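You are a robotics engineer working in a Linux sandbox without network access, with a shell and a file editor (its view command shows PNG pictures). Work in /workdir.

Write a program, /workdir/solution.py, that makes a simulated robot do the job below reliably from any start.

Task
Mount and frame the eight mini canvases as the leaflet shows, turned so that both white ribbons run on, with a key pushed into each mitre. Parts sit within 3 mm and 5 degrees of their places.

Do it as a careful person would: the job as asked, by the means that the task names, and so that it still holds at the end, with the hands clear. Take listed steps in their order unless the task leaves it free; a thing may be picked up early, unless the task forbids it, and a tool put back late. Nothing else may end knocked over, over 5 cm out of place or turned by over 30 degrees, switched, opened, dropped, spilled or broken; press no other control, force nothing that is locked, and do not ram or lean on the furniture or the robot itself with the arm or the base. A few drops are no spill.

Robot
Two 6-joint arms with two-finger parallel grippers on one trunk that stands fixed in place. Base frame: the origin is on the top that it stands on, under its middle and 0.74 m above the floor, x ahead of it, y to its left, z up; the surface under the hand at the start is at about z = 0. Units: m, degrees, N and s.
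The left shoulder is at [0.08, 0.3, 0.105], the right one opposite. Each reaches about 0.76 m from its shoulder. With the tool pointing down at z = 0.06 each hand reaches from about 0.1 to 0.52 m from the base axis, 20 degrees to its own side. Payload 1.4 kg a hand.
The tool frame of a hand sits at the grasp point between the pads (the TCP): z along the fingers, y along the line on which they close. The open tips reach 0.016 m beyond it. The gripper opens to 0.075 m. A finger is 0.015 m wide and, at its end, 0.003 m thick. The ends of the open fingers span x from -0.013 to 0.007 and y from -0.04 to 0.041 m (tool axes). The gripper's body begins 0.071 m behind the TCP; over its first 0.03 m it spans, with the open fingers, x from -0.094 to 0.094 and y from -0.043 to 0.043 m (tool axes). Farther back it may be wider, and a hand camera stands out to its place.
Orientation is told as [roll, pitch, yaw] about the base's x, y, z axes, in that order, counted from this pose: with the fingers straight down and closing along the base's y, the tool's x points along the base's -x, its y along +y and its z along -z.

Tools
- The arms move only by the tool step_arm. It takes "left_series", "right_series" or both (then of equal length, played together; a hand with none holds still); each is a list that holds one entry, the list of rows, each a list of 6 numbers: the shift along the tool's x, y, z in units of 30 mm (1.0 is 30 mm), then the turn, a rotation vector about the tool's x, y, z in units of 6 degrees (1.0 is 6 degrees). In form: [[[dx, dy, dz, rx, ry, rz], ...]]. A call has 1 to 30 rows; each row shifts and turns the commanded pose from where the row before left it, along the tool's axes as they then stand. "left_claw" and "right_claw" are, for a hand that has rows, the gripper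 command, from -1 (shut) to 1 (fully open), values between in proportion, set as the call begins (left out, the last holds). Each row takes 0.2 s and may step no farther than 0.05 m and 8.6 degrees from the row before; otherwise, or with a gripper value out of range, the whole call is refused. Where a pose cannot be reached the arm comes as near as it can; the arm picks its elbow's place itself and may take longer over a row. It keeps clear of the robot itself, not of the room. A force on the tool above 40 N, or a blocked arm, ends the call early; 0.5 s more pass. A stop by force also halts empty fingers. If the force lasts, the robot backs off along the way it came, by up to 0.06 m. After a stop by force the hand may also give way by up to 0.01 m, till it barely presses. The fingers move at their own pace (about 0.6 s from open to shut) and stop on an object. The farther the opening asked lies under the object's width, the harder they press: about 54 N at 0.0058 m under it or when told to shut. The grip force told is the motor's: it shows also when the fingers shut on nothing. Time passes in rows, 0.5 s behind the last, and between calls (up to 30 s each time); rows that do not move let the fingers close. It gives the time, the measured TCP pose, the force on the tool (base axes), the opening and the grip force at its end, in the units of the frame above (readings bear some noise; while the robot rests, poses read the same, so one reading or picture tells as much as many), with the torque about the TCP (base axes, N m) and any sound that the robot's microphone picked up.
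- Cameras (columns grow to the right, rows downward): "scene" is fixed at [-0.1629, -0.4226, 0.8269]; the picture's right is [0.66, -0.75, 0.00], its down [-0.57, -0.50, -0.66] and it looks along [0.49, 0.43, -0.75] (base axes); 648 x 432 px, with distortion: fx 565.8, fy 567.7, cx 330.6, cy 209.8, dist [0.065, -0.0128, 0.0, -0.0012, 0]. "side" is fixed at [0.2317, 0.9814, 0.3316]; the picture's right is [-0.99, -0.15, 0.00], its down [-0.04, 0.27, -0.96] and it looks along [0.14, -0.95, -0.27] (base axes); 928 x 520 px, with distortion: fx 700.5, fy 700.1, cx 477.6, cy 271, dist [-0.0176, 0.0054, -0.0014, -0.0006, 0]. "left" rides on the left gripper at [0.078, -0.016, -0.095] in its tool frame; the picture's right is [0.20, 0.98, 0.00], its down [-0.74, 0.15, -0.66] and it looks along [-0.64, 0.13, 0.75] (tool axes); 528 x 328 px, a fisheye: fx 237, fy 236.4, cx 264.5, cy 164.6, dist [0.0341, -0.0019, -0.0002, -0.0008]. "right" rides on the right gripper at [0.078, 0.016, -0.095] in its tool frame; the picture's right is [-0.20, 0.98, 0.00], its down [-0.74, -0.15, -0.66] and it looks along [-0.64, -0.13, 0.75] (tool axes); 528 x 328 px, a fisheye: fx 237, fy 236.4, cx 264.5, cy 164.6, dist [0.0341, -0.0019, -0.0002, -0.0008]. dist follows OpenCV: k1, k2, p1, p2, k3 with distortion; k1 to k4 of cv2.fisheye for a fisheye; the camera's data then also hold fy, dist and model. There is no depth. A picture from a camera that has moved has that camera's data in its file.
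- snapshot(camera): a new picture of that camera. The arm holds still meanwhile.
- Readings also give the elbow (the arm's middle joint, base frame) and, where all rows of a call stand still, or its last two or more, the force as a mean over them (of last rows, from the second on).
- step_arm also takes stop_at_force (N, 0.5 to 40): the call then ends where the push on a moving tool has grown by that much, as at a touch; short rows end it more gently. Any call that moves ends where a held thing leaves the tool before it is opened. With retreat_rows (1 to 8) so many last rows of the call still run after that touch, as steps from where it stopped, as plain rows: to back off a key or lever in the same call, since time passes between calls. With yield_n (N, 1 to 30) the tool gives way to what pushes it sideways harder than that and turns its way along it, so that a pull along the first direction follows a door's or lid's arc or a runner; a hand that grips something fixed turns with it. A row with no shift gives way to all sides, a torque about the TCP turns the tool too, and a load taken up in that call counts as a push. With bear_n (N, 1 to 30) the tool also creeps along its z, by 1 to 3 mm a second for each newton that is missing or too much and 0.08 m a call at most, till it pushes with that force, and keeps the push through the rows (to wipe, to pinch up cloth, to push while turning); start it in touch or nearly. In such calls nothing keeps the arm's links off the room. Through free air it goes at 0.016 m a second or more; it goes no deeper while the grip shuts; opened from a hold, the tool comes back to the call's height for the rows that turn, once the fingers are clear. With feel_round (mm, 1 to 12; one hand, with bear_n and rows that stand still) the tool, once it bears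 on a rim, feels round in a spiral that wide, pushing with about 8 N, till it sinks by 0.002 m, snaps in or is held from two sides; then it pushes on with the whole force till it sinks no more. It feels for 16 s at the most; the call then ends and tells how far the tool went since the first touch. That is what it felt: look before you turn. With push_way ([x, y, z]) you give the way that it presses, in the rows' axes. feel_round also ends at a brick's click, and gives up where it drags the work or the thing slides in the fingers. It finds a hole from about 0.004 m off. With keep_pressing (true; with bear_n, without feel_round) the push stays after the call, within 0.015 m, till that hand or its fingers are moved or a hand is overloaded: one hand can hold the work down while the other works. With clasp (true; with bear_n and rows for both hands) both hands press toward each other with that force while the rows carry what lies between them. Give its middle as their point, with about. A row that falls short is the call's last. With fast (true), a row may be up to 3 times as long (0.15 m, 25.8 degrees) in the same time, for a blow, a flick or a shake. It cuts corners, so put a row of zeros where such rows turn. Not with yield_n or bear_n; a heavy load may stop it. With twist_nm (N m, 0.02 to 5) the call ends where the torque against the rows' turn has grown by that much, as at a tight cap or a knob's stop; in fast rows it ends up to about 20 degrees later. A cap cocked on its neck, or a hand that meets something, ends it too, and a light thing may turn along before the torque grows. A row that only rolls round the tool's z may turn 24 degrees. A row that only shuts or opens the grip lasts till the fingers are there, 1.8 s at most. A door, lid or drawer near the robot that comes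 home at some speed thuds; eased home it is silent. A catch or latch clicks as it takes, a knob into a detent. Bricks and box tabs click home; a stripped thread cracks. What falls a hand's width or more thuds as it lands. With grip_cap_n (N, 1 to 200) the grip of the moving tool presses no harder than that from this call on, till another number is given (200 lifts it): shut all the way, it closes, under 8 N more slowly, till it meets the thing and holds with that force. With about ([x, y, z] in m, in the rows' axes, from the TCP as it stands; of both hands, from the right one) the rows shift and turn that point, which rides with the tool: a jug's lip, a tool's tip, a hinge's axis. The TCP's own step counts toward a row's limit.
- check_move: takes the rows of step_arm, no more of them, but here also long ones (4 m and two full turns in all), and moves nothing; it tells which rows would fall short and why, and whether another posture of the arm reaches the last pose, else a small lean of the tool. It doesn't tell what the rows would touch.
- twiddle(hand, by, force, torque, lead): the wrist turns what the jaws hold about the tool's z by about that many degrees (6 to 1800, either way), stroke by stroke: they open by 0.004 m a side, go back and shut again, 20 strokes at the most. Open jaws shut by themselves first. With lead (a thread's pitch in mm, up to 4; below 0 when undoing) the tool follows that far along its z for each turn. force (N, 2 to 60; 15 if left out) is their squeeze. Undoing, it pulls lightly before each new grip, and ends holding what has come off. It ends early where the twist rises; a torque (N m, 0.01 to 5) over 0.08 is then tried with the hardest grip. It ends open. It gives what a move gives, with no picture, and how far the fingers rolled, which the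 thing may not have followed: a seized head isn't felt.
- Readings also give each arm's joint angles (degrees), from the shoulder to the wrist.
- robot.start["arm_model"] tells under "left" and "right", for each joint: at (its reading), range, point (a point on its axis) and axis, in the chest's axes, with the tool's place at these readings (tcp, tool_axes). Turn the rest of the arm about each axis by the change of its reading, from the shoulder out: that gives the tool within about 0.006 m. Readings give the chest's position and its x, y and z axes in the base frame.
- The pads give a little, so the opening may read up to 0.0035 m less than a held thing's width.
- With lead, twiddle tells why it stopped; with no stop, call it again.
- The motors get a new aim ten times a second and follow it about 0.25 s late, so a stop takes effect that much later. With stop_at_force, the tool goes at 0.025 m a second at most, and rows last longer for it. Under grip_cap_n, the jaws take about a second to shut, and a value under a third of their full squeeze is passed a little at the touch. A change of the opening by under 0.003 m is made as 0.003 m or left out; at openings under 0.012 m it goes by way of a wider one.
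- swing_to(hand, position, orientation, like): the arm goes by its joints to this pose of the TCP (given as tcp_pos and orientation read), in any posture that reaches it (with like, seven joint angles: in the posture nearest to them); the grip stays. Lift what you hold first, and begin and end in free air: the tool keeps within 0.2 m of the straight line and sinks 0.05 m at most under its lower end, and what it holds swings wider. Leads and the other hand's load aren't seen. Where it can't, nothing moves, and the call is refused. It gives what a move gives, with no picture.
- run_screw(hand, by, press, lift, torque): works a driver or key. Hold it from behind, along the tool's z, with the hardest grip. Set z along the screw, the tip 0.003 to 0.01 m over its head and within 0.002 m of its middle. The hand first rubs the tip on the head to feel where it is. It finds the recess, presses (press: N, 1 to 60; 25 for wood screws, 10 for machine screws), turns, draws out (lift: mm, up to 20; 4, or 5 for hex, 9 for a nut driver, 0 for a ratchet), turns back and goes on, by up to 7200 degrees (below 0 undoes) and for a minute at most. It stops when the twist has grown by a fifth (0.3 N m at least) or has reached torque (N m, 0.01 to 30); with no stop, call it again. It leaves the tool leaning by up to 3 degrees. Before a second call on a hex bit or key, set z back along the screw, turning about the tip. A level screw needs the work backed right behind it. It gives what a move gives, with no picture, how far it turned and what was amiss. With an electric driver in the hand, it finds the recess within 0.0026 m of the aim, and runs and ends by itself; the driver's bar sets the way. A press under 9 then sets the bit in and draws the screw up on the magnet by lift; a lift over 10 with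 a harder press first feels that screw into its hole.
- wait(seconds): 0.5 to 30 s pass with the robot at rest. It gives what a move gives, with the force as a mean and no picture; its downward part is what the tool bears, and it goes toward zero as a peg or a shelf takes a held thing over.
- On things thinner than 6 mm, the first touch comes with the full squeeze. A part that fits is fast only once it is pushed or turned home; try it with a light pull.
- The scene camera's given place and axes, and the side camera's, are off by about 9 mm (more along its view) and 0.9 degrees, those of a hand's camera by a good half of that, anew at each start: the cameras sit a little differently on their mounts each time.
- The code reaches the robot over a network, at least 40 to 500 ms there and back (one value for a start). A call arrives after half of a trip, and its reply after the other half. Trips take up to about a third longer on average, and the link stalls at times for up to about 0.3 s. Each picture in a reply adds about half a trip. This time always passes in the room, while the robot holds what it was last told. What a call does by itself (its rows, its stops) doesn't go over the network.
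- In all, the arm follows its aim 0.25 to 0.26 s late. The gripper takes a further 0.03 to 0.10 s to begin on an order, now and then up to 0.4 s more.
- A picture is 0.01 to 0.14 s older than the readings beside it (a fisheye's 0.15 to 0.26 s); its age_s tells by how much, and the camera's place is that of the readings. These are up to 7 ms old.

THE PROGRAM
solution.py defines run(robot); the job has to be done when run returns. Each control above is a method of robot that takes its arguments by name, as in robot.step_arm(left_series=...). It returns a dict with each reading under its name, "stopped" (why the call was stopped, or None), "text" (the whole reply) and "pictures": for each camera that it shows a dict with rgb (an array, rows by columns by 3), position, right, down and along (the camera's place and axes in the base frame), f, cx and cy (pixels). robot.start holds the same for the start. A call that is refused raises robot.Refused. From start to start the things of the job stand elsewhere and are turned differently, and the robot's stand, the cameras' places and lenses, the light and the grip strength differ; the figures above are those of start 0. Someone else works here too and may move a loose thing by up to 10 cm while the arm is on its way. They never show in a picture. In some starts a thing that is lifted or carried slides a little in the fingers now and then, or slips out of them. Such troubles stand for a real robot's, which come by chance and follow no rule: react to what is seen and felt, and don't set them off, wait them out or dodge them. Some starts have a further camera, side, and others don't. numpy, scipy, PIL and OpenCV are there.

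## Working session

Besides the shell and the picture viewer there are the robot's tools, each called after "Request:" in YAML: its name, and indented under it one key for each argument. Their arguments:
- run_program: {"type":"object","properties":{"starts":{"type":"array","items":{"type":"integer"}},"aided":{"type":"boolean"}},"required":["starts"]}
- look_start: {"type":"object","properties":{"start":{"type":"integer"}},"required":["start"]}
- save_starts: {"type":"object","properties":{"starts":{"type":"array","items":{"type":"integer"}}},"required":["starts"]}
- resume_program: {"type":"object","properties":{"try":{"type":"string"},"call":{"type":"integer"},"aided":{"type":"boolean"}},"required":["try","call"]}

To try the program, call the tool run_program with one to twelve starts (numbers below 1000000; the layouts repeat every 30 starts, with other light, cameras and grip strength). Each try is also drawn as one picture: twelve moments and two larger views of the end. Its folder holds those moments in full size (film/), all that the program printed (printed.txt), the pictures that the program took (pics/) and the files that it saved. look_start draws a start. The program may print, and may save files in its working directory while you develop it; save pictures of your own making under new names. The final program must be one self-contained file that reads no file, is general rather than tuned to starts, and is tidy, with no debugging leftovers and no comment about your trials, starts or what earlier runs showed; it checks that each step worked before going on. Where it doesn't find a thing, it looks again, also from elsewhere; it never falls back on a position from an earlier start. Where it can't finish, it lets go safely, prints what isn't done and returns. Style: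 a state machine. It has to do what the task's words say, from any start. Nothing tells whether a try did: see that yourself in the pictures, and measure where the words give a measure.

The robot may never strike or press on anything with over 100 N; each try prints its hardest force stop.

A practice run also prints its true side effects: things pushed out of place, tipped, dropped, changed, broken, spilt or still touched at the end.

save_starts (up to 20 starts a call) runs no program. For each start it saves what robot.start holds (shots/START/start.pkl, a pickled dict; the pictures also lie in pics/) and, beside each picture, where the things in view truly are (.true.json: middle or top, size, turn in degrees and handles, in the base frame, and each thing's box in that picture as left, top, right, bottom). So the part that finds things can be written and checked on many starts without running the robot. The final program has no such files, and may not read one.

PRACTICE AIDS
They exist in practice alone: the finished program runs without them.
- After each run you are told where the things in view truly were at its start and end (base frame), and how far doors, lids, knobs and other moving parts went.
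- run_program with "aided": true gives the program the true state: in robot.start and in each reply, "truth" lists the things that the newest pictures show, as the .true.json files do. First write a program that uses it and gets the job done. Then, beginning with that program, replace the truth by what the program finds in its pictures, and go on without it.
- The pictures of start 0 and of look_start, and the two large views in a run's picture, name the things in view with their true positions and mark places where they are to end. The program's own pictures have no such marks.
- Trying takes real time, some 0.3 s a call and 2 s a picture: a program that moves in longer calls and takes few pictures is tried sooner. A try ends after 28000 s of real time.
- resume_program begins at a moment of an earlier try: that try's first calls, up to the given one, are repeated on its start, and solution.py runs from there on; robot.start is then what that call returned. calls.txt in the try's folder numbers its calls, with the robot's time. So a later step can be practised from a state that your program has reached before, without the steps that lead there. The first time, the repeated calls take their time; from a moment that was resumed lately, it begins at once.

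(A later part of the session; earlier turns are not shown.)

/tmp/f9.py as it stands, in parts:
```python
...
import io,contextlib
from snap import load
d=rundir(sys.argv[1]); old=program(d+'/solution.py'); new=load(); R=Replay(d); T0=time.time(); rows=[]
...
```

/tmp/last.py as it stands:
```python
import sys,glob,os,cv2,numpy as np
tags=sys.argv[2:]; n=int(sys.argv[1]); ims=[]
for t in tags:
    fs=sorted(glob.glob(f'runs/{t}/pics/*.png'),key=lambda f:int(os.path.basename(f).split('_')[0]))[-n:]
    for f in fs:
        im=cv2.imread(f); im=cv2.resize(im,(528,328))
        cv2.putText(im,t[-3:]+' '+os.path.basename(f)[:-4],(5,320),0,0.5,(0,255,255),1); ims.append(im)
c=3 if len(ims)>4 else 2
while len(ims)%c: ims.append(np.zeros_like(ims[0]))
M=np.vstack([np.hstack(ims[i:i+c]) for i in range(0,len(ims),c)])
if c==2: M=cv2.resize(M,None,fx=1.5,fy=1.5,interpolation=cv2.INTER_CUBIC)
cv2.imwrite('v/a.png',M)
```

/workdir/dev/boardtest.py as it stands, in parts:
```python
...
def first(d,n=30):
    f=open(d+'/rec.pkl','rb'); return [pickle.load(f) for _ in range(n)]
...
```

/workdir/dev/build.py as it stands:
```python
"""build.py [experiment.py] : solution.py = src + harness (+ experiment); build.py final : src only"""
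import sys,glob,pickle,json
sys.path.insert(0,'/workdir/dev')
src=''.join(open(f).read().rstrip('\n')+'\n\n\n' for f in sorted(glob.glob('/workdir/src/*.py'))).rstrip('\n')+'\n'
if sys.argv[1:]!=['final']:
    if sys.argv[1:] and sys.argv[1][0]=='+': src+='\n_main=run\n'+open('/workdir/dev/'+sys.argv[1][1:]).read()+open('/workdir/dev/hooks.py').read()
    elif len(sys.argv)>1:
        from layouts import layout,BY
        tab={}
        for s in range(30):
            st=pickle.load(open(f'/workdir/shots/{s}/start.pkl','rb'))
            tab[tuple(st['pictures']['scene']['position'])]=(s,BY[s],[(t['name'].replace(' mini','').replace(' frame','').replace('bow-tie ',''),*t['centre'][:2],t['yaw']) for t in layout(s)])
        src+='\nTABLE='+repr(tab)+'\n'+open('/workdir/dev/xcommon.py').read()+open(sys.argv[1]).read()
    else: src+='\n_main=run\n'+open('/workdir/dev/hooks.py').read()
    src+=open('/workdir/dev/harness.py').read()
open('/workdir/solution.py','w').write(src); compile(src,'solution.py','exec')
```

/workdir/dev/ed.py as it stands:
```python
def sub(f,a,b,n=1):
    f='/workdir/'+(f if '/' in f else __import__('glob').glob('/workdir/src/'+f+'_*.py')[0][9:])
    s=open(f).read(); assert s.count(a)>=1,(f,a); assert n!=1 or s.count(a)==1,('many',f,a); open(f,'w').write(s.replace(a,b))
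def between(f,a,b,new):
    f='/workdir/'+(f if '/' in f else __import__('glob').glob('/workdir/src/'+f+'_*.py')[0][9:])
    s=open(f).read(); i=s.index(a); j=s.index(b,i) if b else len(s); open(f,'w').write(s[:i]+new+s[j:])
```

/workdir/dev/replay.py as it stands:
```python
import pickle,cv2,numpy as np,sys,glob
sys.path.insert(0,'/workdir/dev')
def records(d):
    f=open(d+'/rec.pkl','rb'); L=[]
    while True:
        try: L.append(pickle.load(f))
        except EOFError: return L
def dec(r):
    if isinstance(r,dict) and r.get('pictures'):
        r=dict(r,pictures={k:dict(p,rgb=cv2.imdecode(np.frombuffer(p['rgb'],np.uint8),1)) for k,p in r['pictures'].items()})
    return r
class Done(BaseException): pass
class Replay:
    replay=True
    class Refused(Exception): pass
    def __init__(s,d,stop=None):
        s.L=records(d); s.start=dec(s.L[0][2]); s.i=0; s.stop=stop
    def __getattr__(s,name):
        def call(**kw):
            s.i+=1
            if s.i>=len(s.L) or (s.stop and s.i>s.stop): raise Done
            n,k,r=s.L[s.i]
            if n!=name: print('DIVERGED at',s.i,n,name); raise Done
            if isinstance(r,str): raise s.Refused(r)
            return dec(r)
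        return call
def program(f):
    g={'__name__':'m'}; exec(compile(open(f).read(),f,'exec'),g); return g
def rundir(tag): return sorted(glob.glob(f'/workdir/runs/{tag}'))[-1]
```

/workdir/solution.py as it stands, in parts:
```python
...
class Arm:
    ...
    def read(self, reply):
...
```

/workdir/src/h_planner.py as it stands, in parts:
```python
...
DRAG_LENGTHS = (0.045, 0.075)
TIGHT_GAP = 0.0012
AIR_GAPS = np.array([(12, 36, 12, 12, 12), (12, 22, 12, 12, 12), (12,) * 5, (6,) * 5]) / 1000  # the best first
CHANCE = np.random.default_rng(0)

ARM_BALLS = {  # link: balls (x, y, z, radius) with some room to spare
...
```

```bash
cd /workdir; export OMP_NUM_THREADS=1 OPENBLAS_NUM_THREADS=1
sed -i 's/^from snap import load/from vis import load/' /tmp/f9.py
(timeout 130 python /tmp/f9.py 045_start325 80 > /tmp/o1.txt 2>&1 &  timeout 130 python /tmp/f9.py 045_start318 80 > /tmp/o2.txt 2>&1; wait); cat /tmp/o1.txt /tmp/o2.txt
```

```text
Traceback (most recent call last):
  File "/tmp/f9.py", line 5, in <module>
    d=rundir(sys.argv[1]); old=program(d+'/solution.py'); new=load(); R=Replay(d); T0=time.time(); rows=[]
                                                                        ~~~~~~^^^
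  File "/workdir/dev/replay.py", line 17, in __init__
    s.L=records(d); s.start=dec(s.L[0][2]); s.i=0; s.stop=stop
        ~~~~~~~^^^
  File "/workdir/dev/replay.py", line 4, in records
    f=open(d+'/rec.pkl','rb'); L=[]
FileNotFoundError: [Errno 2] No such file or directory: '/workdir/runs/045_start325/rec.pkl'
Traceback (most recent call last):
  File "/tmp/f9.py", line 5, in <module>
    d=rundir(sys.argv[1]); old=program(d+'/solution.py'); new=load(); R=Replay(d); T0=time.time(); rows=[]
                                                                        ~~~~~~^^^
  File "/workdir/dev/replay.py", line 17, in __init__
    s.L=records(d); s.start=dec(s.L[0][2]); s.i=0; s.stop=stop
        ~~~~~~~^^^
  File "/workdir/dev/replay.py", line 4, in records
    f=open(d+'/rec.pkl','rb'); L=[]
FileNotFoundError: [Errno 2] No such file or directory: '/workdir/runs/045_start318/rec.pkl'
```

```bash
cd /workdir; export OMP_NUM_THREADS=1 OPENBLAS_NUM_THREADS=1
ls runs/*/rec.pkl | tail -14
(timeout 130 python /tmp/f9.py 042_start294 75 > /tmp/o1.txt 2>&1 &  timeout 130 python /tmp/f9.py $(ls runs/*/rec.pkl | tail -1 | cut -d/ -f2) 75 > /tmp/o2.txt 2>&1; wait); cat /tmp/o1.txt /tmp/o2.txt
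```

```text
runs/041_start277/rec.pkl
runs/042_start292/rec.pkl
runs/042_start293/rec.pkl
runs/042_start294/rec.pkl
runs/042_start295/rec.pkl
runs/042_start296/rec.pkl
runs/042_start297/rec.pkl
runs/042_start298/rec.pkl
runs/042_start299/rec.pkl
runs/042_start300/rec.pkl
runs/042_start301/rec.pkl
runs/042_start302/rec.pkl
runs/042_start303/rec.pkl
runs/043_start294/rec.pkl
042_start294 55 none old/new 0 0 len 4999.1765061114675 5017.098238523685 time 2.0189523696899414 2.3962481021881104 0.5590767860412598
[[   0.    187.34  187.45    0.02    0.03   27.61   36.17]
 [   1.     66.29   67.27    0.03    0.04   25.54   43.38]
 [   0.    143.79  144.24    0.02    0.02   28.57   57.18]
 [   1.    147.69  149.2     0.03    0.06   24.3  1000.  ]
 [   0.     34.23   36.05    0.02    0.03   25.27 1000.  ]
 [   1.     91.46   92.17    0.02    0.04   18.12   41.72]
 [   1.     76.14   78.18    0.02    0.08   20.15   41.35]
 [   1.     95.22   97.47    0.03    0.11   23.26   40.27]
 [   1.    166.25  169.9     0.05    0.18   16.49   43.06]
 [   0.    111.33  111.87    0.02    0.03   26.05 1000.  ]]
043_start294 13 none old/new 0 0 len 1090.1455550432102 1099.7563441685893 time 0.27880287170410156 0.45179319381713867 0.09254646301269531
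[[   1.    152.86  155.57    0.04    0.07   15.45   43.69]
 [   1.    133.41  135.4     0.02    0.09   21.21 1000.  ]
 [   1.     65.06   69.29    0.02    0.08   12.95 1000.  ]
 [   1.    101.79  102.05    0.02    0.03   28.74   43.73]]
```

```bash
cd /workdir; export OMP_NUM_THREADS=1 OPENBLAS_NUM_THREADS=1
cd dev; python - <<'E'
from ed import *
sub('h','''TIGHT_GAP = 0.0012
AIR_GAPS = np.array([(12, 36, 12, 12, 12), (12, 22, 12, 12, 12), (12,) * 5, (6,) * 5]) / 1000  # the best first
''','''TIGHT_GAP = 0.0012
# The gaps sought on a way, roomiest first. The widest is from low things: a load may hang lower than believed.
AIR_GAPS = np.array([(12, 36, 12, 12, 12), (12, 22, 12, 12, 12), (12,) * 5, (6,) * 5]) / 1000
''')
E
cd ..; python dev/build.py final; python dev/unused.py; awk 'length>120' solution.py; diff /tmp/final_044.py solution.py; python -c "import ast;ast.parse(open('solution.py').read());import solution"; cp solution.py /tmp/final_046.py
```

```text
unused ['_']
undefined set()
1227c1227,1229
< AIR_GAPS, TIGHT_GAP = (0.012, 0.006), 0.0012  # the second of the gaps on a way is the last resort
---
> TIGHT_GAP = 0.0012
> # The gaps sought on a way, roomiest first. The widest is from low things: a load may hang lower than believed.
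> AIR_GAPS = np.array([(12, 36, 12, 12, 12), (12, 22, 12, 12, 12), (12,) * 5, (6,) * 5]) / 1000
1357,1358c1359,1360
<     def is_free(self, path, hand, gap):
<         """Whether a way through joint waypoints is clear by the gap and keeps above the things on the table.
---
>     def is_free(self, path, hand, gaps):
>         """Whether a way through joint waypoints has the gaps, as in `each_gap`, and keeps above the table's things.
1370,1371c1372,1373
<         least = (self.each_gap(q[[0, -1]], hand) - 0.001 + 0.06 * np.maximum(away - 0.05, 0)[..., None]).min(1)
<         least = np.minimum(least, gap)
---
>         growth = np.maximum(away - 0.05, 0)[..., None] * np.maximum(0.06, 12 * (gaps - 0.012))
>         least = np.minimum((self.each_gap(q[[0, -1]], hand) - 0.001 + growth).min(1), gaps)
1395c1397
<         return next((path[1:] for gap in AIR_GAPS for path in paths if self.is_free(path, hand, gap)), None)
---
>         return next((path[1:] for gaps in AIR_GAPS for path in paths if self.is_free(path, hand, gaps)), None)
```

Request:
run_program:
  starts: [328,329,330,331,332,333,334,335,336,337,338,354]

```text
start 328: the program ran to its end; ended at 1146 s after 536 calls; force stops 0; side effects: none; picture: runs/046_start328/film.png
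truly, at the start (base frame, m): long frame bar middle [0.461, -0.035, 0.01], turned -92.0 degrees; long frame bar middle [0.52, 0.013, 0.01], turned 90.0 degrees; short frame bar middle [0.31, 0.193, 0.01], turned 1.0 degrees; short frame bar middle [0.314, -0.242, 0.01], turned -177.0 degrees; bow-tie key middle [0.083, 0.026, 0.009], turned -132.0 degrees; bow-tie key middle [0.586, -0.316, 0.009], turned -23.0 degrees; bow-tie key middle [0.546, 0.331, 0.009], turned -125.0 degrees; bow-tie key middle [0.506, -0.365, 0.009], turned 4.0 degrees; purple mini canvas middle [0.208, -0.389, 0.008], turned -81.0 degrees; blue mini canvas middle [0.436, 0.279, 0.008], turned -175.0 degrees; teal mini canvas middle [0.269, -0.315, 0.008], turned 170.0 degrees; pink mini canvas middle [0.624, 0.313, 0.008], turned -170.0 degrees; red mini canvas middle [0.467, -0.261, 0.008], turned -85.0 degrees; orange mini canvas middle [0.236, 0.268, 0.008], turned 83.0 degrees; yellow mini canvas middle [0.421, -0.415, 0.008], turned -36.0 degrees; knurled nut middle [0.405, 0.348, 0.02], turned -90.0 degrees
truly, at the end (base frame, m): long frame bar middle [0.403, -0.025, 0.024], turned -90.0 degrees; long frame bar middle [0.237, -0.025, 0.024], turned 90.0 degrees; short frame bar middle [0.32, 0.123, 0.024], turned 0.0 degrees; short frame bar middle [0.32, -0.173, 0.024], turned 180.0 degrees; bow-tie key middle [0.4, 0.119, 0.033], turned -44.0 degrees; bow-tie key middle [0.399, -0.17, 0.033], turned -135.0 degrees; bow-tie key middle [0.24, 0.119, 0.033], turned -135.0 degrees; bow-tie key middle [0.24, -0.17, 0.033], turned -45.0 degrees; purple mini canvas middle [0.352, 0.073, 0.03], turned -90.0 degrees; blue mini canvas middle [0.352, 0.008, 0.03], turned -91.0 degrees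; teal mini canvas middle [0.352, -0.058, 0.03], turned -90.0 degrees; green mini canvas middle [0.352, -0.123, 0.03], turned -90.0 degrees; pink mini canvas middle [0.287, 0.073, 0.03], turned -90.0 degrees; red mini canvas middle [0.288, 0.007, 0.03], turned -90.0 degrees; orange mini canvas middle [0.287, -0.057, 0.03], turned -90.0 degrees; yellow mini canvas middle [0.287, -0.122, 0.03], turned -90.0 degrees
All canvases, bars and keys are in place.

start 329: the program ran to its end; ended at 852 s after 528 calls; force stops 0; side effects: none; picture: runs/046_start329/film.png
truly, at the start (base frame, m): long frame bar middle [0.459, -0.395, 0.01], turned -89.0 degrees; long frame bar middle [0.509, -0.345, 0.01], turned 90.0 degrees; short frame bar middle [0.151, -0.216, 0.01], turned -83.0 degrees; short frame bar middle [0.107, -0.559, 0.01], turned -58.0 degrees; bow-tie key middle [0.457, -0.066, 0.009], turned 150.0 degrees; bow-tie key middle [0.563, -0.656, 0.009], turned 52.0 degrees; bow-tie key middle [0.598, -0.064, 0.009], turned -98.0 degrees; bow-tie key middle [0.205, -0.668, 0.009], turned -57.0 degrees; purple mini canvas middle [0.647, -0.652, 0.008], turned 85.0 degrees; blue mini canvas middle [0.472, -0.131, 0.008], turned 15.0 degrees; teal mini canvas middle [0.373, -0.541, 0.008], turned -119.0 degrees; green mini canvas middle [0.111, -0.065, 0.008], turned -73.0 degrees; pink mini canvas middle [0.486, 0.022, 0.008], turned 0.0 degrees; red mini canvas middle [0.282, -0.624, 0.008], turned 38.0 degrees; orange mini canvas middle [0.393, -0.035, 0.008], turned 108.0 degrees; yellow mini canvas middle [0.407, -0.665, 0.008], turned -45.0 degrees
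truly, at the end (base frame, m): long frame bar middle [0.237, -0.325, 0.024], turned 90.0 degrees; long frame bar middle [0.402, -0.325, 0.024], turned -90.0 degrees; short frame bar middle [0.32, -0.473, 0.024], turned -180.0 degrees; short frame bar middle [0.32, -0.178, 0.024], turned 0.0 degrees; bow-tie key middle [0.399, -0.181, 0.033], turned 135.0 degrees; bow-tie key middle [0.24, -0.18, 0.033], turned 45.0 degrees; bow-tie key middle [0.399, -0.469, 0.033], turned -135.0 degrees; bow-tie key middle [0.24, -0.47, 0.033], turned -46.0 degrees; purple mini canvas middle [0.352, -0.227, 0.03], turned -90.0 degrees; blue mini canvas middle [0.353, -0.293, 0.03], turned -90.0 degrees; teal mini canvas middle [0.353, -0.358, 0.03], turned -90.0 degrees; green mini canvas middle [0.352, -0.422, 0.03], turned -90.0 degrees; pink mini canvas middle [0.287, -0.228, 0.03], turned -90.0 degrees; red mini canvas middle [0.288, -0.293, 0.03], turned -90.0 degrees; orange mini canvas middle [0.288, -0.358, 0.03], turned -90.0 degrees; yellow mini canvas middle [0.288, -0.422, 0.03], turned -90.0 degrees
All canvases, bars and keys are in place.

start 330: the program ran to its end; ended at 864 s after 526 calls; force stops 0; side effects: none; picture: runs/046_start330/film.png
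truly, at the start (base frame, m): long frame bar middle [0.466, 0.063, 0.01], turned -87.0 degrees; long frame bar middle [0.517, 0.075, 0.01], turned 90.0 degrees; short frame bar middle [0.299, 0.274, 0.01], turned 179.0 degrees; short frame bar middle [0.347, -0.147, 0.01], turned 11.0 degrees; bow-tie key middle [0.135, 0.239, 0.009], turned 74.0 degrees; bow-tie key middle [0.315, -0.219, 0.009], turned 162.0 degrees; bow-tie key middle [0.341, 0.359, 0.009], turned -68.0 degrees; bow-tie key middle [0.389, -0.239, 0.009], turned -100.0 degrees; purple mini canvas middle [0.103, -0.103, 0.008], turned -1.0 degrees; blue mini canvas middle [0.509, 0.438, 0.008], turned 137.0 degrees; teal mini canvas middle [0.501, -0.318, 0.008], turned 8.0 degrees; green mini canvas middle [0.106, 0.154, 0.008], turned -177.0 degrees; pink mini canvas middle [0.418, 0.377, 0.008], turned 86.0 degrees; red mini canvas middle [0.14, -0.215, 0.008], turned -164.0 degrees; orange mini canvas middle [0.262, 0.376, 0.008], turned 166.0 degrees; yellow mini canvas middle [0.153, 0.035, 0.008], turned 5.0 degrees
truly, at the end (base frame, m): long frame bar middle [0.403, 0.075, 0.024], turned -90.0 degrees; long frame bar middle [0.237, 0.075, 0.024], turned 90.0 degrees; short frame bar middle [0.32, -0.073, 0.024], turned 180.0 degrees; short frame bar middle [0.32, 0.223, 0.024], turned 0.0 degrees; bow-tie key middle [0.4, 0.22, 0.033], turned -46.0 degrees; bow-tie key middle [0.24, -0.07, 0.033], turned 135.0 degrees; bow-tie key middle [0.24, 0.219, 0.033], turned -135.0 degrees; bow-tie key middle [0.399, -0.07, 0.033], turned 46.0 degrees; purple mini canvas middle [0.352, 0.173, 0.03], turned -90.0 degrees; blue mini canvas middle [0.352, 0.108, 0.03], turned -90.0 degrees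; teal mini canvas middle [0.352, 0.043, 0.03], turned -90.0 degrees; green mini canvas middle [0.352, -0.023, 0.03], turned -90.0 degrees; pink mini canvas middle [0.287, 0.173, 0.03], turned -90.0 degrees; red mini canvas middle [0.287, 0.107, 0.03], turned -90.0 degrees; orange mini canvas middle [0.287, 0.042, 0.03], turned -90.0 degrees; yellow mini canvas middle [0.287, -0.023, 0.03], turned -90.0 degrees
All canvases, bars and keys are in place.

start 331: the program ran to its end; ended at 856 s after 514 calls; force stops 0; side effects: none; picture: runs/046_start331/film.png
truly, at the start (base frame, m): long frame bar middle [0.469, -0.117, 0.01], turned -90.0 degrees; long frame bar middle [0.517, -0.125, 0.01], turned 90.0 degrees; short frame bar middle [0.232, 0.097, 0.01], turned -7.0 degrees; short frame bar middle [0.277, -0.358, 0.01], turned -166.0 degrees; bow-tie key middle [0.25, 0.187, 0.009], turned 162.0 degrees; bow-tie key middle [0.108, -0.409, 0.009], turned 6.0 degrees; bow-tie key middle [0.395, 0.109, 0.009], turned 82.0 degrees; bow-tie key middle [0.483, -0.445, 0.009], turned 106.0 degrees; purple mini canvas middle [0.449, -0.527, 0.008], turned -59.0 degrees; blue mini canvas middle [0.45, 0.103, 0.008], turned 13.0 degrees; teal mini canvas middle [0.624, -0.472, 0.008], turned -136.0 degrees; green mini canvas middle [0.316, 0.183, 0.008], turned -88.0 degrees; pink mini canvas middle [0.547, 0.18, 0.008], turned 20.0 degrees; red mini canvas middle [0.465, -0.389, 0.008], turned -175.0 degrees; orange mini canvas middle [0.144, 0.173, 0.008], turned -100.0 degrees; yellow mini canvas middle [0.29, -0.492, 0.008], turned 124.0 degrees
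truly, at the end (base frame, m): long frame bar middle [0.237, -0.125, 0.024], turned 90.0 degrees; long frame bar middle [0.402, -0.125, 0.024], turned -90.0 degrees; short frame bar middle [0.32, 0.023, 0.024], turned 0.0 degrees; short frame bar middle [0.32, -0.273, 0.024], turned -180.0 degrees; bow-tie key middle [0.24, 0.019, 0.033], turned -134.0 degrees; bow-tie key middle [0.24, -0.27, 0.033], turned 136.0 degrees; bow-tie key middle [0.399, 0.019, 0.033], turned -45.0 degrees; bow-tie key middle [0.399, -0.27, 0.033], turned 45.0 degrees; purple mini canvas middle [0.352, -0.027, 0.03], turned -90.0 degrees; blue mini canvas middle [0.352, -0.093, 0.03], turned -90.0 degrees; teal mini canvas middle [0.353, -0.157, 0.03], turned -90.0 degrees; green mini canvas middle [0.352, -0.223, 0.03], turned -90.0 degrees; pink mini canvas middle [0.288, -0.028, 0.03], turned -89.0 degrees; red mini canvas middle [0.287, -0.093, 0.03], turned -90.0 degrees; orange mini canvas middle [0.288, -0.158, 0.03], turned -90.0 degrees; yellow mini canvas middle [0.287, -0.223, 0.03], turned -90.0 degrees
All canvases, bars and keys are in place.

start 332: the program ran to its end; ended at 1073 s after 584 calls; force stops 0; side effects: none; picture: runs/046_start332/film.png
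truly, at the start (base frame, m): long frame bar middle [0.465, -0.125, 0.01], turned -90.0 degrees; long frame bar middle [0.517, -0.125, 0.01], turned 90.0 degrees; short frame bar middle [0.307, 0.079, 0.01], turned 1.0 degrees; short frame bar middle [0.444, -0.416, 0.01], turned -2.0 degrees; bow-tie key middle [0.288, 0.132, 0.009], turned -141.0 degrees; bow-tie key middle [0.315, -0.349, 0.009], turned -116.0 degrees; bow-tie key middle [0.34, 0.14, 0.009], turned -55.0 degrees; bow-tie key middle [0.464, -0.327, 0.009], turned -167.0 degrees; purple mini canvas middle [0.159, -0.337, 0.008], turned 36.0 degrees; blue mini canvas middle [0.416, 0.153, 0.008], turned 167.0 degrees; teal mini canvas middle [0.481, -0.509, 0.008], turned -58.0 degrees; green mini canvas middle [0.117, 0.132, 0.008], turned 12.0 degrees; pink mini canvas middle [0.63, 0.162, 0.008], turned -52.0 degrees; red mini canvas middle [0.228, -0.49, 0.008], turned -6.0 degrees; orange mini canvas middle [0.508, 0.235, 0.008], turned 139.0 degrees; yellow mini canvas middle [0.157, -0.214, 0.008], turned 24.0 degrees
truly, at the end (base frame, m): long frame bar middle [0.237, -0.125, 0.024], turned 90.0 degrees; long frame bar middle [0.402, -0.125, 0.024], turned -90.0 degrees; short frame bar middle [0.32, 0.023, 0.024], turned 0.0 degrees; short frame bar middle [0.32, -0.273, 0.024], turned -180.0 degrees; bow-tie key middle [0.24, 0.02, 0.033], turned -135.0 degrees; bow-tie key middle [0.24, -0.269, 0.033], turned -45.0 degrees; bow-tie key middle [0.399, 0.02, 0.033], turned -45.0 degrees; bow-tie key middle [0.399, -0.269, 0.033], turned 45.0 degrees; purple mini canvas middle [0.352, -0.027, 0.03], turned -90.0 degrees; blue mini canvas middle [0.352, -0.093, 0.03], turned -90.0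 degrees; teal mini canvas middle [0.352, -0.157, 0.03], turned -90.0 degrees; green mini canvas middle [0.353, -0.223, 0.03], turned -90.0 degrees; pink mini canvas middle [0.288, -0.028, 0.03], turned -90.0 degrees; red mini canvas middle [0.287, -0.092, 0.03], turned -90.0 degrees; orange mini canvas middle [0.287, -0.157, 0.03], turned -90.0 degrees; yellow mini canvas middle [0.287, -0.222, 0.03], turned -90.0 degrees
All canvases, bars and keys are in place.

start 333: the program ran to its end; ended at 884 s after 504 calls; force stops 0; side effects: none; picture: runs/046_start333/film.png
truly, at the start (base frame, m): long frame bar middle [0.465, 0.175, 0.01], turned -90.0 degrees; long frame bar middle [0.509, 0.161, 0.01], turned 90.0 degrees; short frame bar middle [0.341, 0.38, 0.01], turned -3.0 degrees; short frame bar middle [0.154, 0.185, 0.01], turned -95.0 degrees; bow-tie key middle [0.576, 0.416, 0.009], turned -74.0 degrees; bow-tie key middle [0.415, -0.129, 0.009], turned -9.0 degrees; bow-tie key middle [0.527, 0.445, 0.009], turned -17.0 degrees; bow-tie key middle [0.454, -0.199, 0.009], turned 96.0 degrees; purple mini canvas middle [0.345, -0.076, 0.008], turned 117.0 degrees; blue mini canvas middle [0.653, 0.403, 0.008], turned -133.0 degrees; teal mini canvas middle [0.488, -0.084, 0.008], turned 173.0 degrees; green mini canvas middle [0.131, 0.441, 0.008], turned -59.0 degrees; pink mini canvas middle [0.366, 0.453, 0.008], turned 114.0 degrees; red mini canvas middle [0.114, 0.021, 0.008], turned -106.0 degrees; orange mini canvas middle [0.263, 0.451, 0.008], turned -111.0 degrees; yellow mini canvas middle [0.34, -0.186, 0.008], turned 168.0 degrees
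truly, at the end (base frame, m): long frame bar middle [0.237, 0.175, 0.024], turned 90.0 degrees; long frame bar middle [0.402, 0.175, 0.024], turned -90.0 degrees; short frame bar middle [0.32, 0.027, 0.024], turned -180.0 degrees; short frame bar middle [0.32, 0.323, 0.024], turned 0.0 degrees; bow-tie key middle [0.399, 0.32, 0.033], turned -45.0 degrees; bow-tie key middle [0.24, 0.03, 0.033], turned -45.0 degrees; bow-tie key middle [0.399, 0.031, 0.033], turned -134.0 degrees; bow-tie key middle [0.24, 0.319, 0.033], turned 45.0 degrees; purple mini canvas middle [0.353, 0.272, 0.03], turned -90.0 degrees; blue mini canvas middle [0.352, 0.207, 0.03], turned -90.0 degrees; teal mini canvas middle [0.352, 0.142, 0.03], turned -90.0 degrees; green mini canvas middle [0.352, 0.078, 0.03], turned -90.0 degrees; pink mini canvas middle [0.288, 0.273, 0.03], turned -90.0 degrees; red mini canvas middle [0.287, 0.207, 0.03], turned -90.0 degrees; orange mini canvas middle [0.287, 0.143, 0.03], turned -90.0 degrees; yellow mini canvas middle [0.287, 0.078, 0.03], turned -90.0 degrees
All canvases, bars and keys are in place.

start 334: the program ran to its end; ended at 803 s after 513 calls; force stops 0; side effects: none; picture: runs/046_start334/film.png
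truly, at the start (base frame, m): long frame bar middle [0.46, -0.007, 0.01], turned -90.0 degrees; long frame bar middle [0.506, 0.115, 0.01], turned 89.0 degrees; short frame bar middle [0.249, 0.29, 0.01], turned -5.0 degrees; short frame bar middle [0.33, -0.154, 0.01], turned -164.0 degrees; bow-tie key middle [0.255, 0.359, 0.009], turned -131.0 degrees; bow-tie key middle [0.048, -0.084, 0.009], turned 132.0 degrees; bow-tie key middle [0.381, 0.291, 0.009], turned -74.0 degrees; bow-tie key middle [0.574, -0.263, 0.009], turned -152.0 degrees; purple mini canvas middle [0.299, -0.255, 0.008], turned 169.0 degrees; blue mini canvas middle [0.56, 0.415, 0.008], turned 148.0 degrees; teal mini canvas middle [0.47, -0.224, 0.008], turned 78.0 degrees; green mini canvas middle [0.109, 0.078, 0.008], turned 35.0 degrees; pink mini canvas middle [0.445, 0.342, 0.008], turned 120.0 degrees; red mini canvas middle [0.272, -0.339, 0.008], turned -73.0 degrees; orange mini canvas middle [0.131, 0.425, 0.008], turned -86.0 degrees; yellow mini canvas middle [0.142, -0.078, 0.008], turned 107.0 degrees
truly, at the end (base frame, m): long frame bar middle [0.237, 0.075, 0.024], turned 90.0 degrees; long frame bar middle [0.402, 0.075, 0.024], turned -90.0 degrees; short frame bar middle [0.32, 0.222, 0.024], turned 0.0 degrees; short frame bar middle [0.32, -0.072, 0.024], turned 180.0 degrees; bow-tie key middle [0.24, 0.22, 0.033], turned -135.0 degrees; bow-tie key middle [0.24, -0.069, 0.033], turned 135.0 degrees; bow-tie key middle [0.399, 0.22, 0.033], turned -45.0 degrees; bow-tie key middle [0.399, -0.069, 0.033], turned 45.0 degrees; purple mini canvas middle [0.352, 0.172, 0.03], turned -89.0 degrees; blue mini canvas middle [0.352, 0.108, 0.03], turned -90.0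 degrees; teal mini canvas middle [0.353, 0.042, 0.03], turned -90.0 degrees; green mini canvas middle [0.352, -0.023, 0.03], turned -90.0 degrees; pink mini canvas middle [0.288, 0.173, 0.03], turned -90.0 degrees; red mini canvas middle [0.287, 0.107, 0.03], turned -90.0 degrees; orange mini canvas middle [0.287, 0.042, 0.03], turned -90.0 degrees; yellow mini canvas middle [0.287, -0.022, 0.03], turned -90.0 degrees
All canvases, bars and keys are in place.

start 335: the program ran to its end; ended at 684 s after 453 calls; force stops 0; side effects: none; picture: runs/046_start335/film.png
truly, at the start (base frame, m): long frame bar middle [0.464, -0.331, 0.01], turned -91.0 degrees; long frame bar middle [0.51, -0.291, 0.01], turned 90.0 degrees; short frame bar middle [0.167, -0.054, 0.01], turned -11.0 degrees; short frame bar middle [0.322, -0.588, 0.01], turned 174.0 degrees; bow-tie key middle [0.125, -0.137, 0.009], turned -71.0 degrees; bow-tie key middle [0.078, -0.54, 0.009], turned -111.0 degrees; bow-tie key middle [0.294, -0.124, 0.009], turned 77.0 degrees; bow-tie key middle [0.125, -0.348, 0.009], turned 119.0 degrees; purple mini canvas middle [0.469, -0.603, 0.008], turned 64.0 degrees; blue mini canvas middle [0.423, -0.019, 0.008], turned -88.0 degrees; teal mini canvas middle [0.407, -0.705, 0.008], turned 176.0 degrees; green mini canvas middle [0.132, -0.203, 0.008], turned 51.0 degrees; pink mini canvas middle [0.395, -0.1, 0.008], turned -99.0 degrees; red mini canvas middle [0.245, -0.689, 0.008], turned -68.0 degrees; orange mini canvas middle [0.5, -0.064, 0.008], turned 48.0 degrees; yellow mini canvas middle [0.038, -0.46, 0.008], turned 145.0 degrees
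truly, at the end (base frame, m): long frame bar middle [0.237, -0.325, 0.024], turned 90.0 degrees; long frame bar middle [0.402, -0.325, 0.024], turned -90.0 degrees; short frame bar middle [0.32, -0.178, 0.024], turned 0.0 degrees; short frame bar middle [0.32, -0.472, 0.024], turned 180.0 degrees; bow-tie key middle [0.399, -0.181, 0.033], turned -44.0 degrees; bow-tie key middle [0.24, -0.469, 0.033], turned 136.0 degrees; bow-tie key middle [0.24, -0.18, 0.033], turned 45.0 degrees; bow-tie key middle [0.399, -0.469, 0.033], turned 45.0 degrees; purple mini canvas middle [0.353, -0.227, 0.03], turned -90.0 degrees; blue mini canvas middle [0.352, -0.292, 0.03], turned -90.0 degrees; teal mini canvas middle [0.353, -0.357, 0.03], turned -90.0 degrees; green mini canvas middle [0.352, -0.422, 0.03], turned -90.0 degrees; pink mini canvas middle [0.287, -0.228, 0.03], turned -90.0 degrees; red mini canvas middle [0.287, -0.292, 0.03], turned -90.0 degrees; orange mini canvas middle [0.287, -0.358, 0.03], turned -90.0 degrees; yellow mini canvas middle [0.287, -0.423, 0.03], turned -90.0 degrees
All canvases, bars and keys are in place.

start 336: the program ran to its end; ended at 828 s after 493 calls; force stops 0; side effects: none; picture: runs/046_start336/film.png
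truly, at the start (base frame, m): long frame bar middle [0.465, -0.025, 0.01], turned -90.0 degrees; long frame bar middle [0.517, -0.031, 0.01], turned 88.0 degrees; short frame bar middle [0.322, 0.186, 0.01], turned 1.0 degrees; short frame bar middle [0.594, -0.381, 0.01], turned -23.0 degrees; bow-tie key middle [0.473, 0.26, 0.009], turned 122.0 degrees; bow-tie key middle [0.444, -0.274, 0.009], turned -2.0 degrees; bow-tie key middle [0.509, 0.307, 0.009], turned -79.0 degrees; bow-tie key middle [0.429, -0.355, 0.009], turned 61.0 degrees; purple mini canvas middle [0.099, 0.013, 0.008], turned -35.0 degrees; blue mini canvas middle [0.491, 0.19, 0.008], turned -31.0 degrees; teal mini canvas middle [0.357, -0.354, 0.008], turned 97.0 degrees; green mini canvas middle [0.285, 0.263, 0.008], turned -72.0 degrees; pink mini canvas middle [0.492, 0.385, 0.008], turned 101.0 degrees; red mini canvas middle [0.214, -0.408, 0.008], turned 161.0 degrees; orange mini canvas middle [0.146, 0.18, 0.008], turned 119.0 degrees; yellow mini canvas middle [0.158, -0.196, 0.008], turned 113.0 degrees
truly, at the end (base frame, m): long frame bar middle [0.402, -0.025, 0.024], turned -90.0 degrees; long frame bar middle [0.237, -0.025, 0.024], turned 90.0 degrees; short frame bar middle [0.32, 0.123, 0.024], turned 0.0 degrees; short frame bar middle [0.32, -0.173, 0.024], turned -180.0 degrees; bow-tie key middle [0.24, 0.12, 0.033], turned 45.0 degrees; bow-tie key middle [0.24, -0.17, 0.033], turned 135.0 degrees; bow-tie key middle [0.399, 0.12, 0.033], turned -45.0 degrees; bow-tie key middle [0.399, -0.17, 0.033], turned 45.0 degrees; purple mini canvas middle [0.352, 0.073, 0.03], turned -90.0 degrees; blue mini canvas middle [0.352, 0.008, 0.03], turned -90.0 degrees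; teal mini canvas middle [0.352, -0.058, 0.03], turned -90.0 degrees; green mini canvas middle [0.352, -0.123, 0.03], turned -90.0 degrees; pink mini canvas middle [0.288, 0.073, 0.03], turned -90.0 degrees; red mini canvas middle [0.287, 0.008, 0.03], turned -90.0 degrees; orange mini canvas middle [0.288, -0.057, 0.03], turned -90.0 degrees; yellow mini canvas middle [0.288, -0.122, 0.03], turned -90.0 degrees
All canvases, bars and keys are in place.

start 337: the program ran to its end; ended at 892 s after 526 calls; force stops 0; side effects: none; picture: runs/046_start337/film.png
truly, at the start (base frame, m): long frame bar middle [0.474, -0.306, 0.01], turned -90.0 degrees; long frame bar middle [0.517, -0.325, 0.01], turned 90.0 degrees; short frame bar middle [0.159, -0.365, 0.01], turned 86.0 degrees; short frame bar middle [0.338, -0.546, 0.01], turned 3.0 degrees; bow-tie key middle [0.508, -0.084, 0.009], turned 164.0 degrees; bow-tie key middle [0.095, -0.438, 0.009], turned -78.0 degrees; bow-tie key middle [0.422, -0.109, 0.009], turned 24.0 degrees; bow-tie key middle [0.611, -0.619, 0.009], turned -56.0 degrees; purple mini canvas middle [0.483, -0.74, 0.008], turned -1.0 degrees; blue mini canvas middle [0.391, -0.031, 0.008], turned 34.0 degrees; teal mini canvas middle [0.495, -0.573, 0.008], turned 24.0 degrees; green mini canvas middle [0.125, -0.154, 0.008], turned 25.0 degrees; pink mini canvas middle [0.574, -0.05, 0.008], turned -117.0 degrees; red mini canvas middle [0.447, -0.657, 0.008], turned 28.0 degrees; orange mini canvas middle [0.258, -0.067, 0.008], turned 113.0 degrees; yellow mini canvas middle [0.177, -0.627, 0.008], turned -110.0 degrees
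truly, at the end (base frame, m): long frame bar middle [0.238, -0.325, 0.024], turned 90.0 degrees; long frame bar middle [0.403, -0.325, 0.024], turned -90.0 degrees; short frame bar middle [0.32, -0.473, 0.024], turned 180.0 degrees; short frame bar middle [0.32, -0.177, 0.024], turned 0.0 degrees; bow-tie key middle [0.399, -0.47, 0.033], turned 45.0 degrees; bow-tie key middle [0.24, -0.18, 0.033], turned 46.0 degrees; bow-tie key middle [0.24, -0.469, 0.033], turned -45.0 degrees; bow-tie key middle [0.4, -0.181, 0.033], turned 135.0 degrees; purple mini canvas middle [0.352, -0.227, 0.03], turned -89.0 degrees; blue mini canvas middle [0.352, -0.293, 0.03], turned -90.0 degrees; teal mini canvas middle [0.352, -0.357, 0.03], turned -90.0 degrees; green mini canvas middle [0.352, -0.422, 0.03], turned -90.0 degrees; pink mini canvas middle [0.288, -0.228, 0.03], turned -90.0 degrees; red mini canvas middle [0.288, -0.293, 0.03], turned -90.0 degrees; orange mini canvas middle [0.287, -0.357, 0.03], turned -90.0 degrees; yellow mini canvas middle [0.288, -0.422, 0.03], turned -90.0 degrees
All canvases, bars and keys are in place.

start 338: the program ran to its end; ended at 846 s after 491 calls; force stops 0; side effects: none; picture: runs/046_start338/film.png
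truly, at the start (base frame, m): long frame bar middle [0.466, -0.117, 0.01], turned -93.0 degrees; long frame bar middle [0.517, -0.125, 0.01], turned 90.0 degrees; short frame bar middle [0.199, 0.091, 0.01], turned -4.0 degrees; short frame bar middle [0.247, -0.332, 0.01], turned -178.0 degrees; bow-tie key middle [0.394, 0.086, 0.009], turned 123.0 degrees; bow-tie key middle [0.298, -0.505, 0.009], turned -86.0 degrees; bow-tie key middle [0.46, 0.224, 0.009], turned 66.0 degrees; bow-tie key middle [0.445, -0.482, 0.009], turned 152.0 degrees; purple mini canvas middle [0.347, -0.436, 0.008], turned -22.0 degrees; blue mini canvas middle [0.481, 0.142, 0.008], turned -88.0 degrees; teal mini canvas middle [0.487, -0.406, 0.008], turned -42.0 degrees; green mini canvas middle [0.207, 0.166, 0.008], turned 54.0 degrees; pink mini canvas middle [0.603, 0.168, 0.008], turned -7.0 degrees; red mini canvas middle [0.393, -0.353, 0.008], turned -160.0 degrees; orange mini canvas middle [0.307, 0.171, 0.008], turned -23.0 degrees; yellow mini canvas middle [0.133, -0.439, 0.008], turned -95.0 degrees
truly, at the end (base frame, m): long frame bar middle [0.402, -0.125, 0.024], turned -90.0 degrees; long frame bar middle [0.237, -0.125, 0.024], turned 90.0 degrees; short frame bar middle [0.32, 0.023, 0.024], turned 0.0 degrees; short frame bar middle [0.32, -0.272, 0.024], turned -179.0 degrees; bow-tie key middle [0.24, 0.019, 0.033], turned -135.0 degrees; bow-tie key middle [0.24, -0.27, 0.033], turned -45.0 degrees; bow-tie key middle [0.399, 0.02, 0.033], turned -45.0 degrees; bow-tie key middle [0.399, -0.269, 0.033], turned -135.0 degrees; purple mini canvas middle [0.352, -0.028, 0.03], turned -90.0 degrees; blue mini canvas middle [0.353, -0.093, 0.03], turned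 -90.0 degrees; teal mini canvas middle [0.352, -0.157, 0.03], turned -90.0 degrees; green mini canvas middle [0.352, -0.222, 0.03], turned -90.0 degrees; pink mini canvas middle [0.287, -0.028, 0.03], turned -90.0 degrees; red mini canvas middle [0.287, -0.093, 0.03], turned -90.0 degrees; orange mini canvas middle [0.287, -0.158, 0.03], turned -90.0 degrees; yellow mini canvas middle [0.287, -0.222, 0.03], turned -90.0 degrees
All canvases, bars and keys are in place.

start 354: the program ran to its end; ended at 1040 s after 585 calls; force stops 0; side effects: none; picture: runs/046_start354/film.png
truly, at the start (base frame, m): long frame bar middle [0.472, 0.193, 0.01], turned -89.0 degrees; long frame bar middle [0.517, 0.175, 0.01], turned 90.0 degrees; short frame bar middle [0.316, 0.384, 0.01], turned 4.0 degrees; short frame bar middle [0.325, -0.064, 0.01], turned 177.0 degrees; bow-tie key middle [0.484, 0.393, 0.009], turned -165.0 degrees; bow-tie key middle [0.047, 0.126, 0.009], turned 102.0 degrees; bow-tie key middle [0.518, 0.44, 0.009], turned -64.0 degrees; bow-tie key middle [0.478, -0.033, 0.009], turned -51.0 degrees; purple mini canvas middle [0.298, -0.149, 0.008], turned 101.0 degrees; blue mini canvas middle [0.457, 0.461, 0.008], turned 153.0 degrees; teal mini canvas middle [0.476, -0.189, 0.008], turned 151.0 degrees; green mini canvas middle [0.144, 0.419, 0.008], turned -5.0 degrees; pink mini canvas middle [0.689, 0.476, 0.008], turned -151.0 degrees; red mini canvas middle [0.48, -0.095, 0.008], turned 157.0 degrees; orange mini canvas middle [0.367, 0.471, 0.008], turned -26.0 degrees; yellow mini canvas middle [0.171, -0.102, 0.008], turned -45.0 degrees
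truly, at the end (base frame, m): long frame bar middle [0.237, 0.175, 0.024], turned 90.0 degrees; long frame bar middle [0.402, 0.175, 0.024], turned -90.0 degrees; short frame bar middle [0.319, 0.323, 0.024], turned 0.0 degrees; short frame bar middle [0.319, 0.028, 0.024], turned -180.0 degrees; bow-tie key middle [0.239, 0.32, 0.033], turned 45.0 degrees; bow-tie key middle [0.24, 0.031, 0.033], turned 135.0 degrees; bow-tie key middle [0.399, 0.031, 0.033], turned -135.0 degrees; bow-tie key middle [0.399, 0.319, 0.033], turned 135.0 degrees; purple mini canvas middle [0.352, 0.273, 0.03], turned -90.0 degrees; blue mini canvas middle [0.352, 0.208, 0.03], turned -90.0 degrees; teal mini canvas middle [0.352, 0.143, 0.03], turned -90.0 degrees; green mini canvas middle [0.352, 0.078, 0.03], turned -90.0 degrees; pink mini canvas middle [0.287, 0.273, 0.03], turned -90.0 degrees; red mini canvas middle [0.287, 0.208, 0.03], turned -89.0 degrees; orange mini canvas middle [0.287, 0.143, 0.03], turned -90.0 degrees; yellow mini canvas middle [0.287, 0.078, 0.03], turned -90.0 degrees
The step 'lift' was cut short: Interrupted('stopped in row 8 (left hand): the held thing left the tool; the commanded pose is now the measured one')
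The step 'search' was cut short: Interrupted('stopped in row 17 (left hand): the arm was blocked; the commanded pose is now the measured one')
All canvases, bars and keys are in place.
```

```bash
cd /workdir; cmp solution.py /tmp/final_046.py && echo same; python /tmp/last.py 1 046_start328 046_start329 046_start330 046_start331 046_start332 046_start333 046_start334 046_start335 046_start336 046_start337 046_start338 046_start354 2>&1 | tail -2; grep -n -i "blocked\|left the tool\|thud\|stopped" runs/046_start*/calls.txt | cut -c1-260 | head -20; cat runs/046_start354/printed.txt; grep -n -i "print(\|open(\|TODO\|debug\|truth" solution.py
```

```text
same
The step 'lift' was cut short: Interrupted('stopped in row 8 (left hand): the held thing left the tool; the commanded pose is now the measured one')
The step 'search' was cut short: Interrupted('stopped in row 17 (left hand): the arm was blocked; the commanded pose is now the measured one')
All canvases, bars and keys are in place.
2238:                print(f"The step '{state.__name__}' was cut short: {trouble!r}")
2365:        todo = [part for part in self.scene.parts if part.seat is None]
2366:        if not todo or todo[0].kind != self.stage:
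2368:        todo = [part for part in todo if part.kind == self.stage and part.setbacks < MOST_SETBACKS]
2369:        if not todo:
2371:        missing = [part for part in todo if part.pose is None and part in self.dropped and part.setbacks < 4]
2372:        known = [part for part in todo if part.pose is not None and not missing]
2384:        for part in missing or todo:
2698:        todo = [part for part in scene.parts if part.seat is None]
2699:        if not todo:
2701:        self.stage = todo[0].kind
2735:        print("Not done: " + ", ".join(left) if left else "All canvases, bars and keys are in place.")
```

View /workdir/runs/046_start354/film.png

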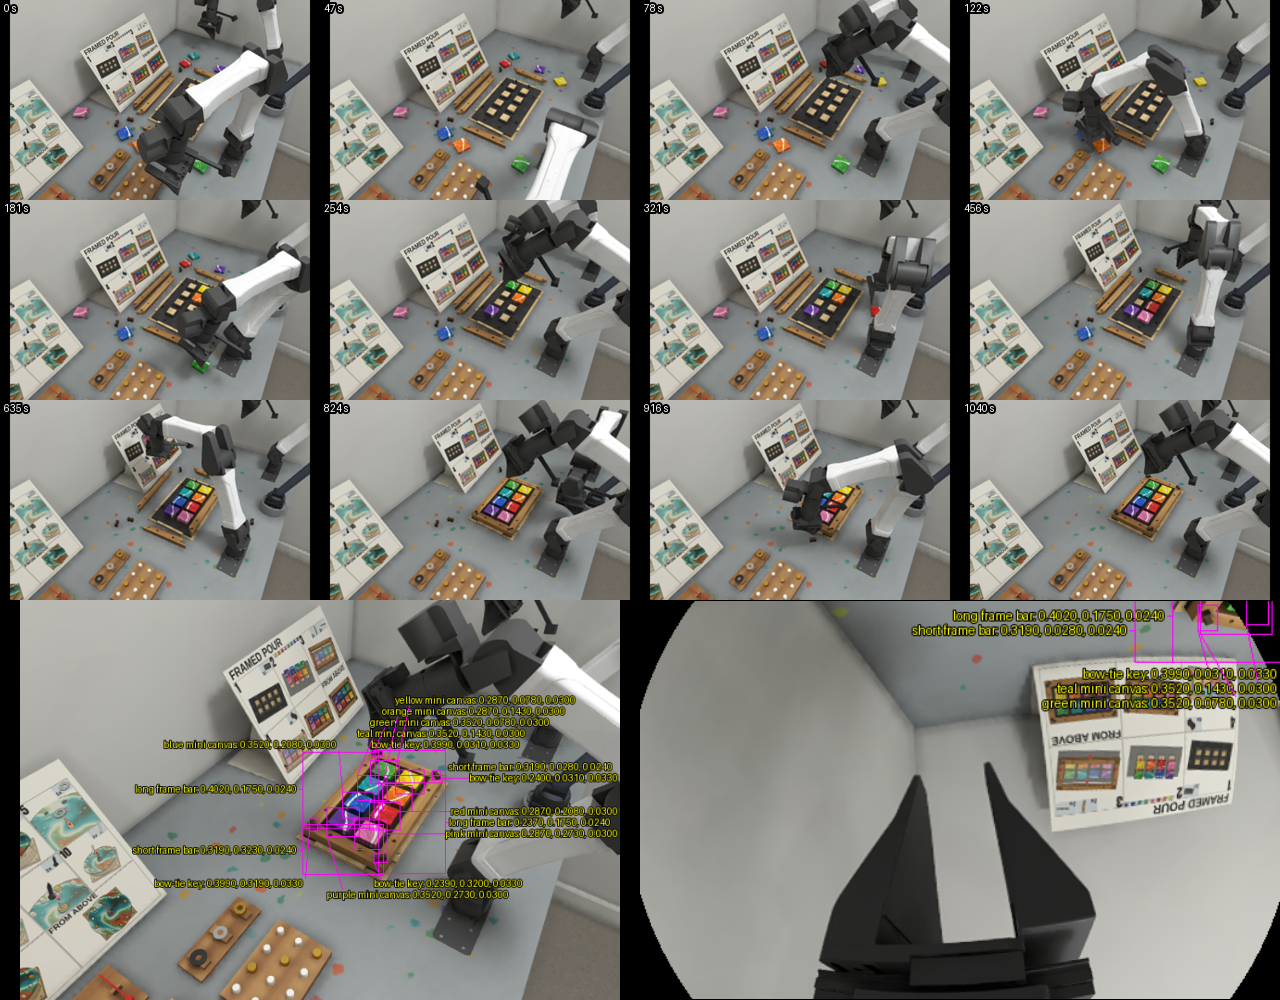

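```bash
cd /workdir; ls runs/046_start354/film runs/046_start354 | head -40; python - <<'E'
import glob,cv2,numpy as np
def fr(d): 
    f=sorted(glob.glob(d+'/film/*')); return f
f=fr('runs/046_start354')
ims=[cv2.imread(x) for x in f]; print([i.shape for i in ims])
k=[0,6,7,8,9,11]
cv2.imwrite('v/b.png',np.vstack([np.hstack([ims[i] for i in k[:2]]),np.hstack([ims[i] for i in k[2:4]]),np.hstack([ims[i] for i in k[4:]])]))
T=[]
for d in sorted(glob.glob('runs/046_start*')):
    f=fr(d); a,b=cv2.imread(f[1]),cv2.imread(f[11]); m=cv2.resize(cv2.addWeighted(a,.5,b,.5,0),(486,324)); cv2.putText(m,d[-3:],(5,20),0,.7,(0,0,255),2); T.append(m)
cv2.imwrite('v/c.png',np.vstack([np.hstack(T[i:i+3]) for i in range(0,12,3)]))
E
grep -n "" runs/046_start354/calls.txt | sed -n '235,300p' | cut -c1-110 | awk 'NR%3==0'
```

```text
runs/046_start354:
calls.txt
film
film.png
pics
printed.txt
solution.py

runs/046_start354/film:
00_0s.png
01_47s.png
02_78s.png
03_122s.png
04_181s.png
05_254s.png
06_321s.png
07_456s.png
08_635s.png
09_824s.png
10_916s.png
11_1040s.png
[(400, 640, 3), (400, 640, 3), (400, 640, 3), (400, 640, 3), (400, 640, 3), (400, 640, 3), (400, 640, 3), (400, 640, 3), (400, 640, 3), (400, 640, 3), (400, 640, 3), (400, 640, 3)]
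237:237 436.7 s snapshot
240:240 440.6 s snapshot
243:243 451.2 s step_arm
246:246 455.9 s snapshot
249:249 468.8 s snapshot
252:252 479.6 s snapshot
255:255 488.9 s step_arm
258:258 497.8 s step_arm
261:261 507.4 s step_arm
264:264 513.1 s snapshot
267:267 520.8 s snapshot
270:270 525.5 s step_arm
273:273 534.2 s step_arm
276:276 538.0 s swing_to
279:279 540.2 s snapshot
282:282 544.9 s step_arm
285:285 549.0 s step_arm
288:288 552.7 s snapshot
291:291 557.6 s snapshot
294:294 562.1 s step_arm
297:297 564.5 s snapshot
300:300 568.9 s snapshot
```

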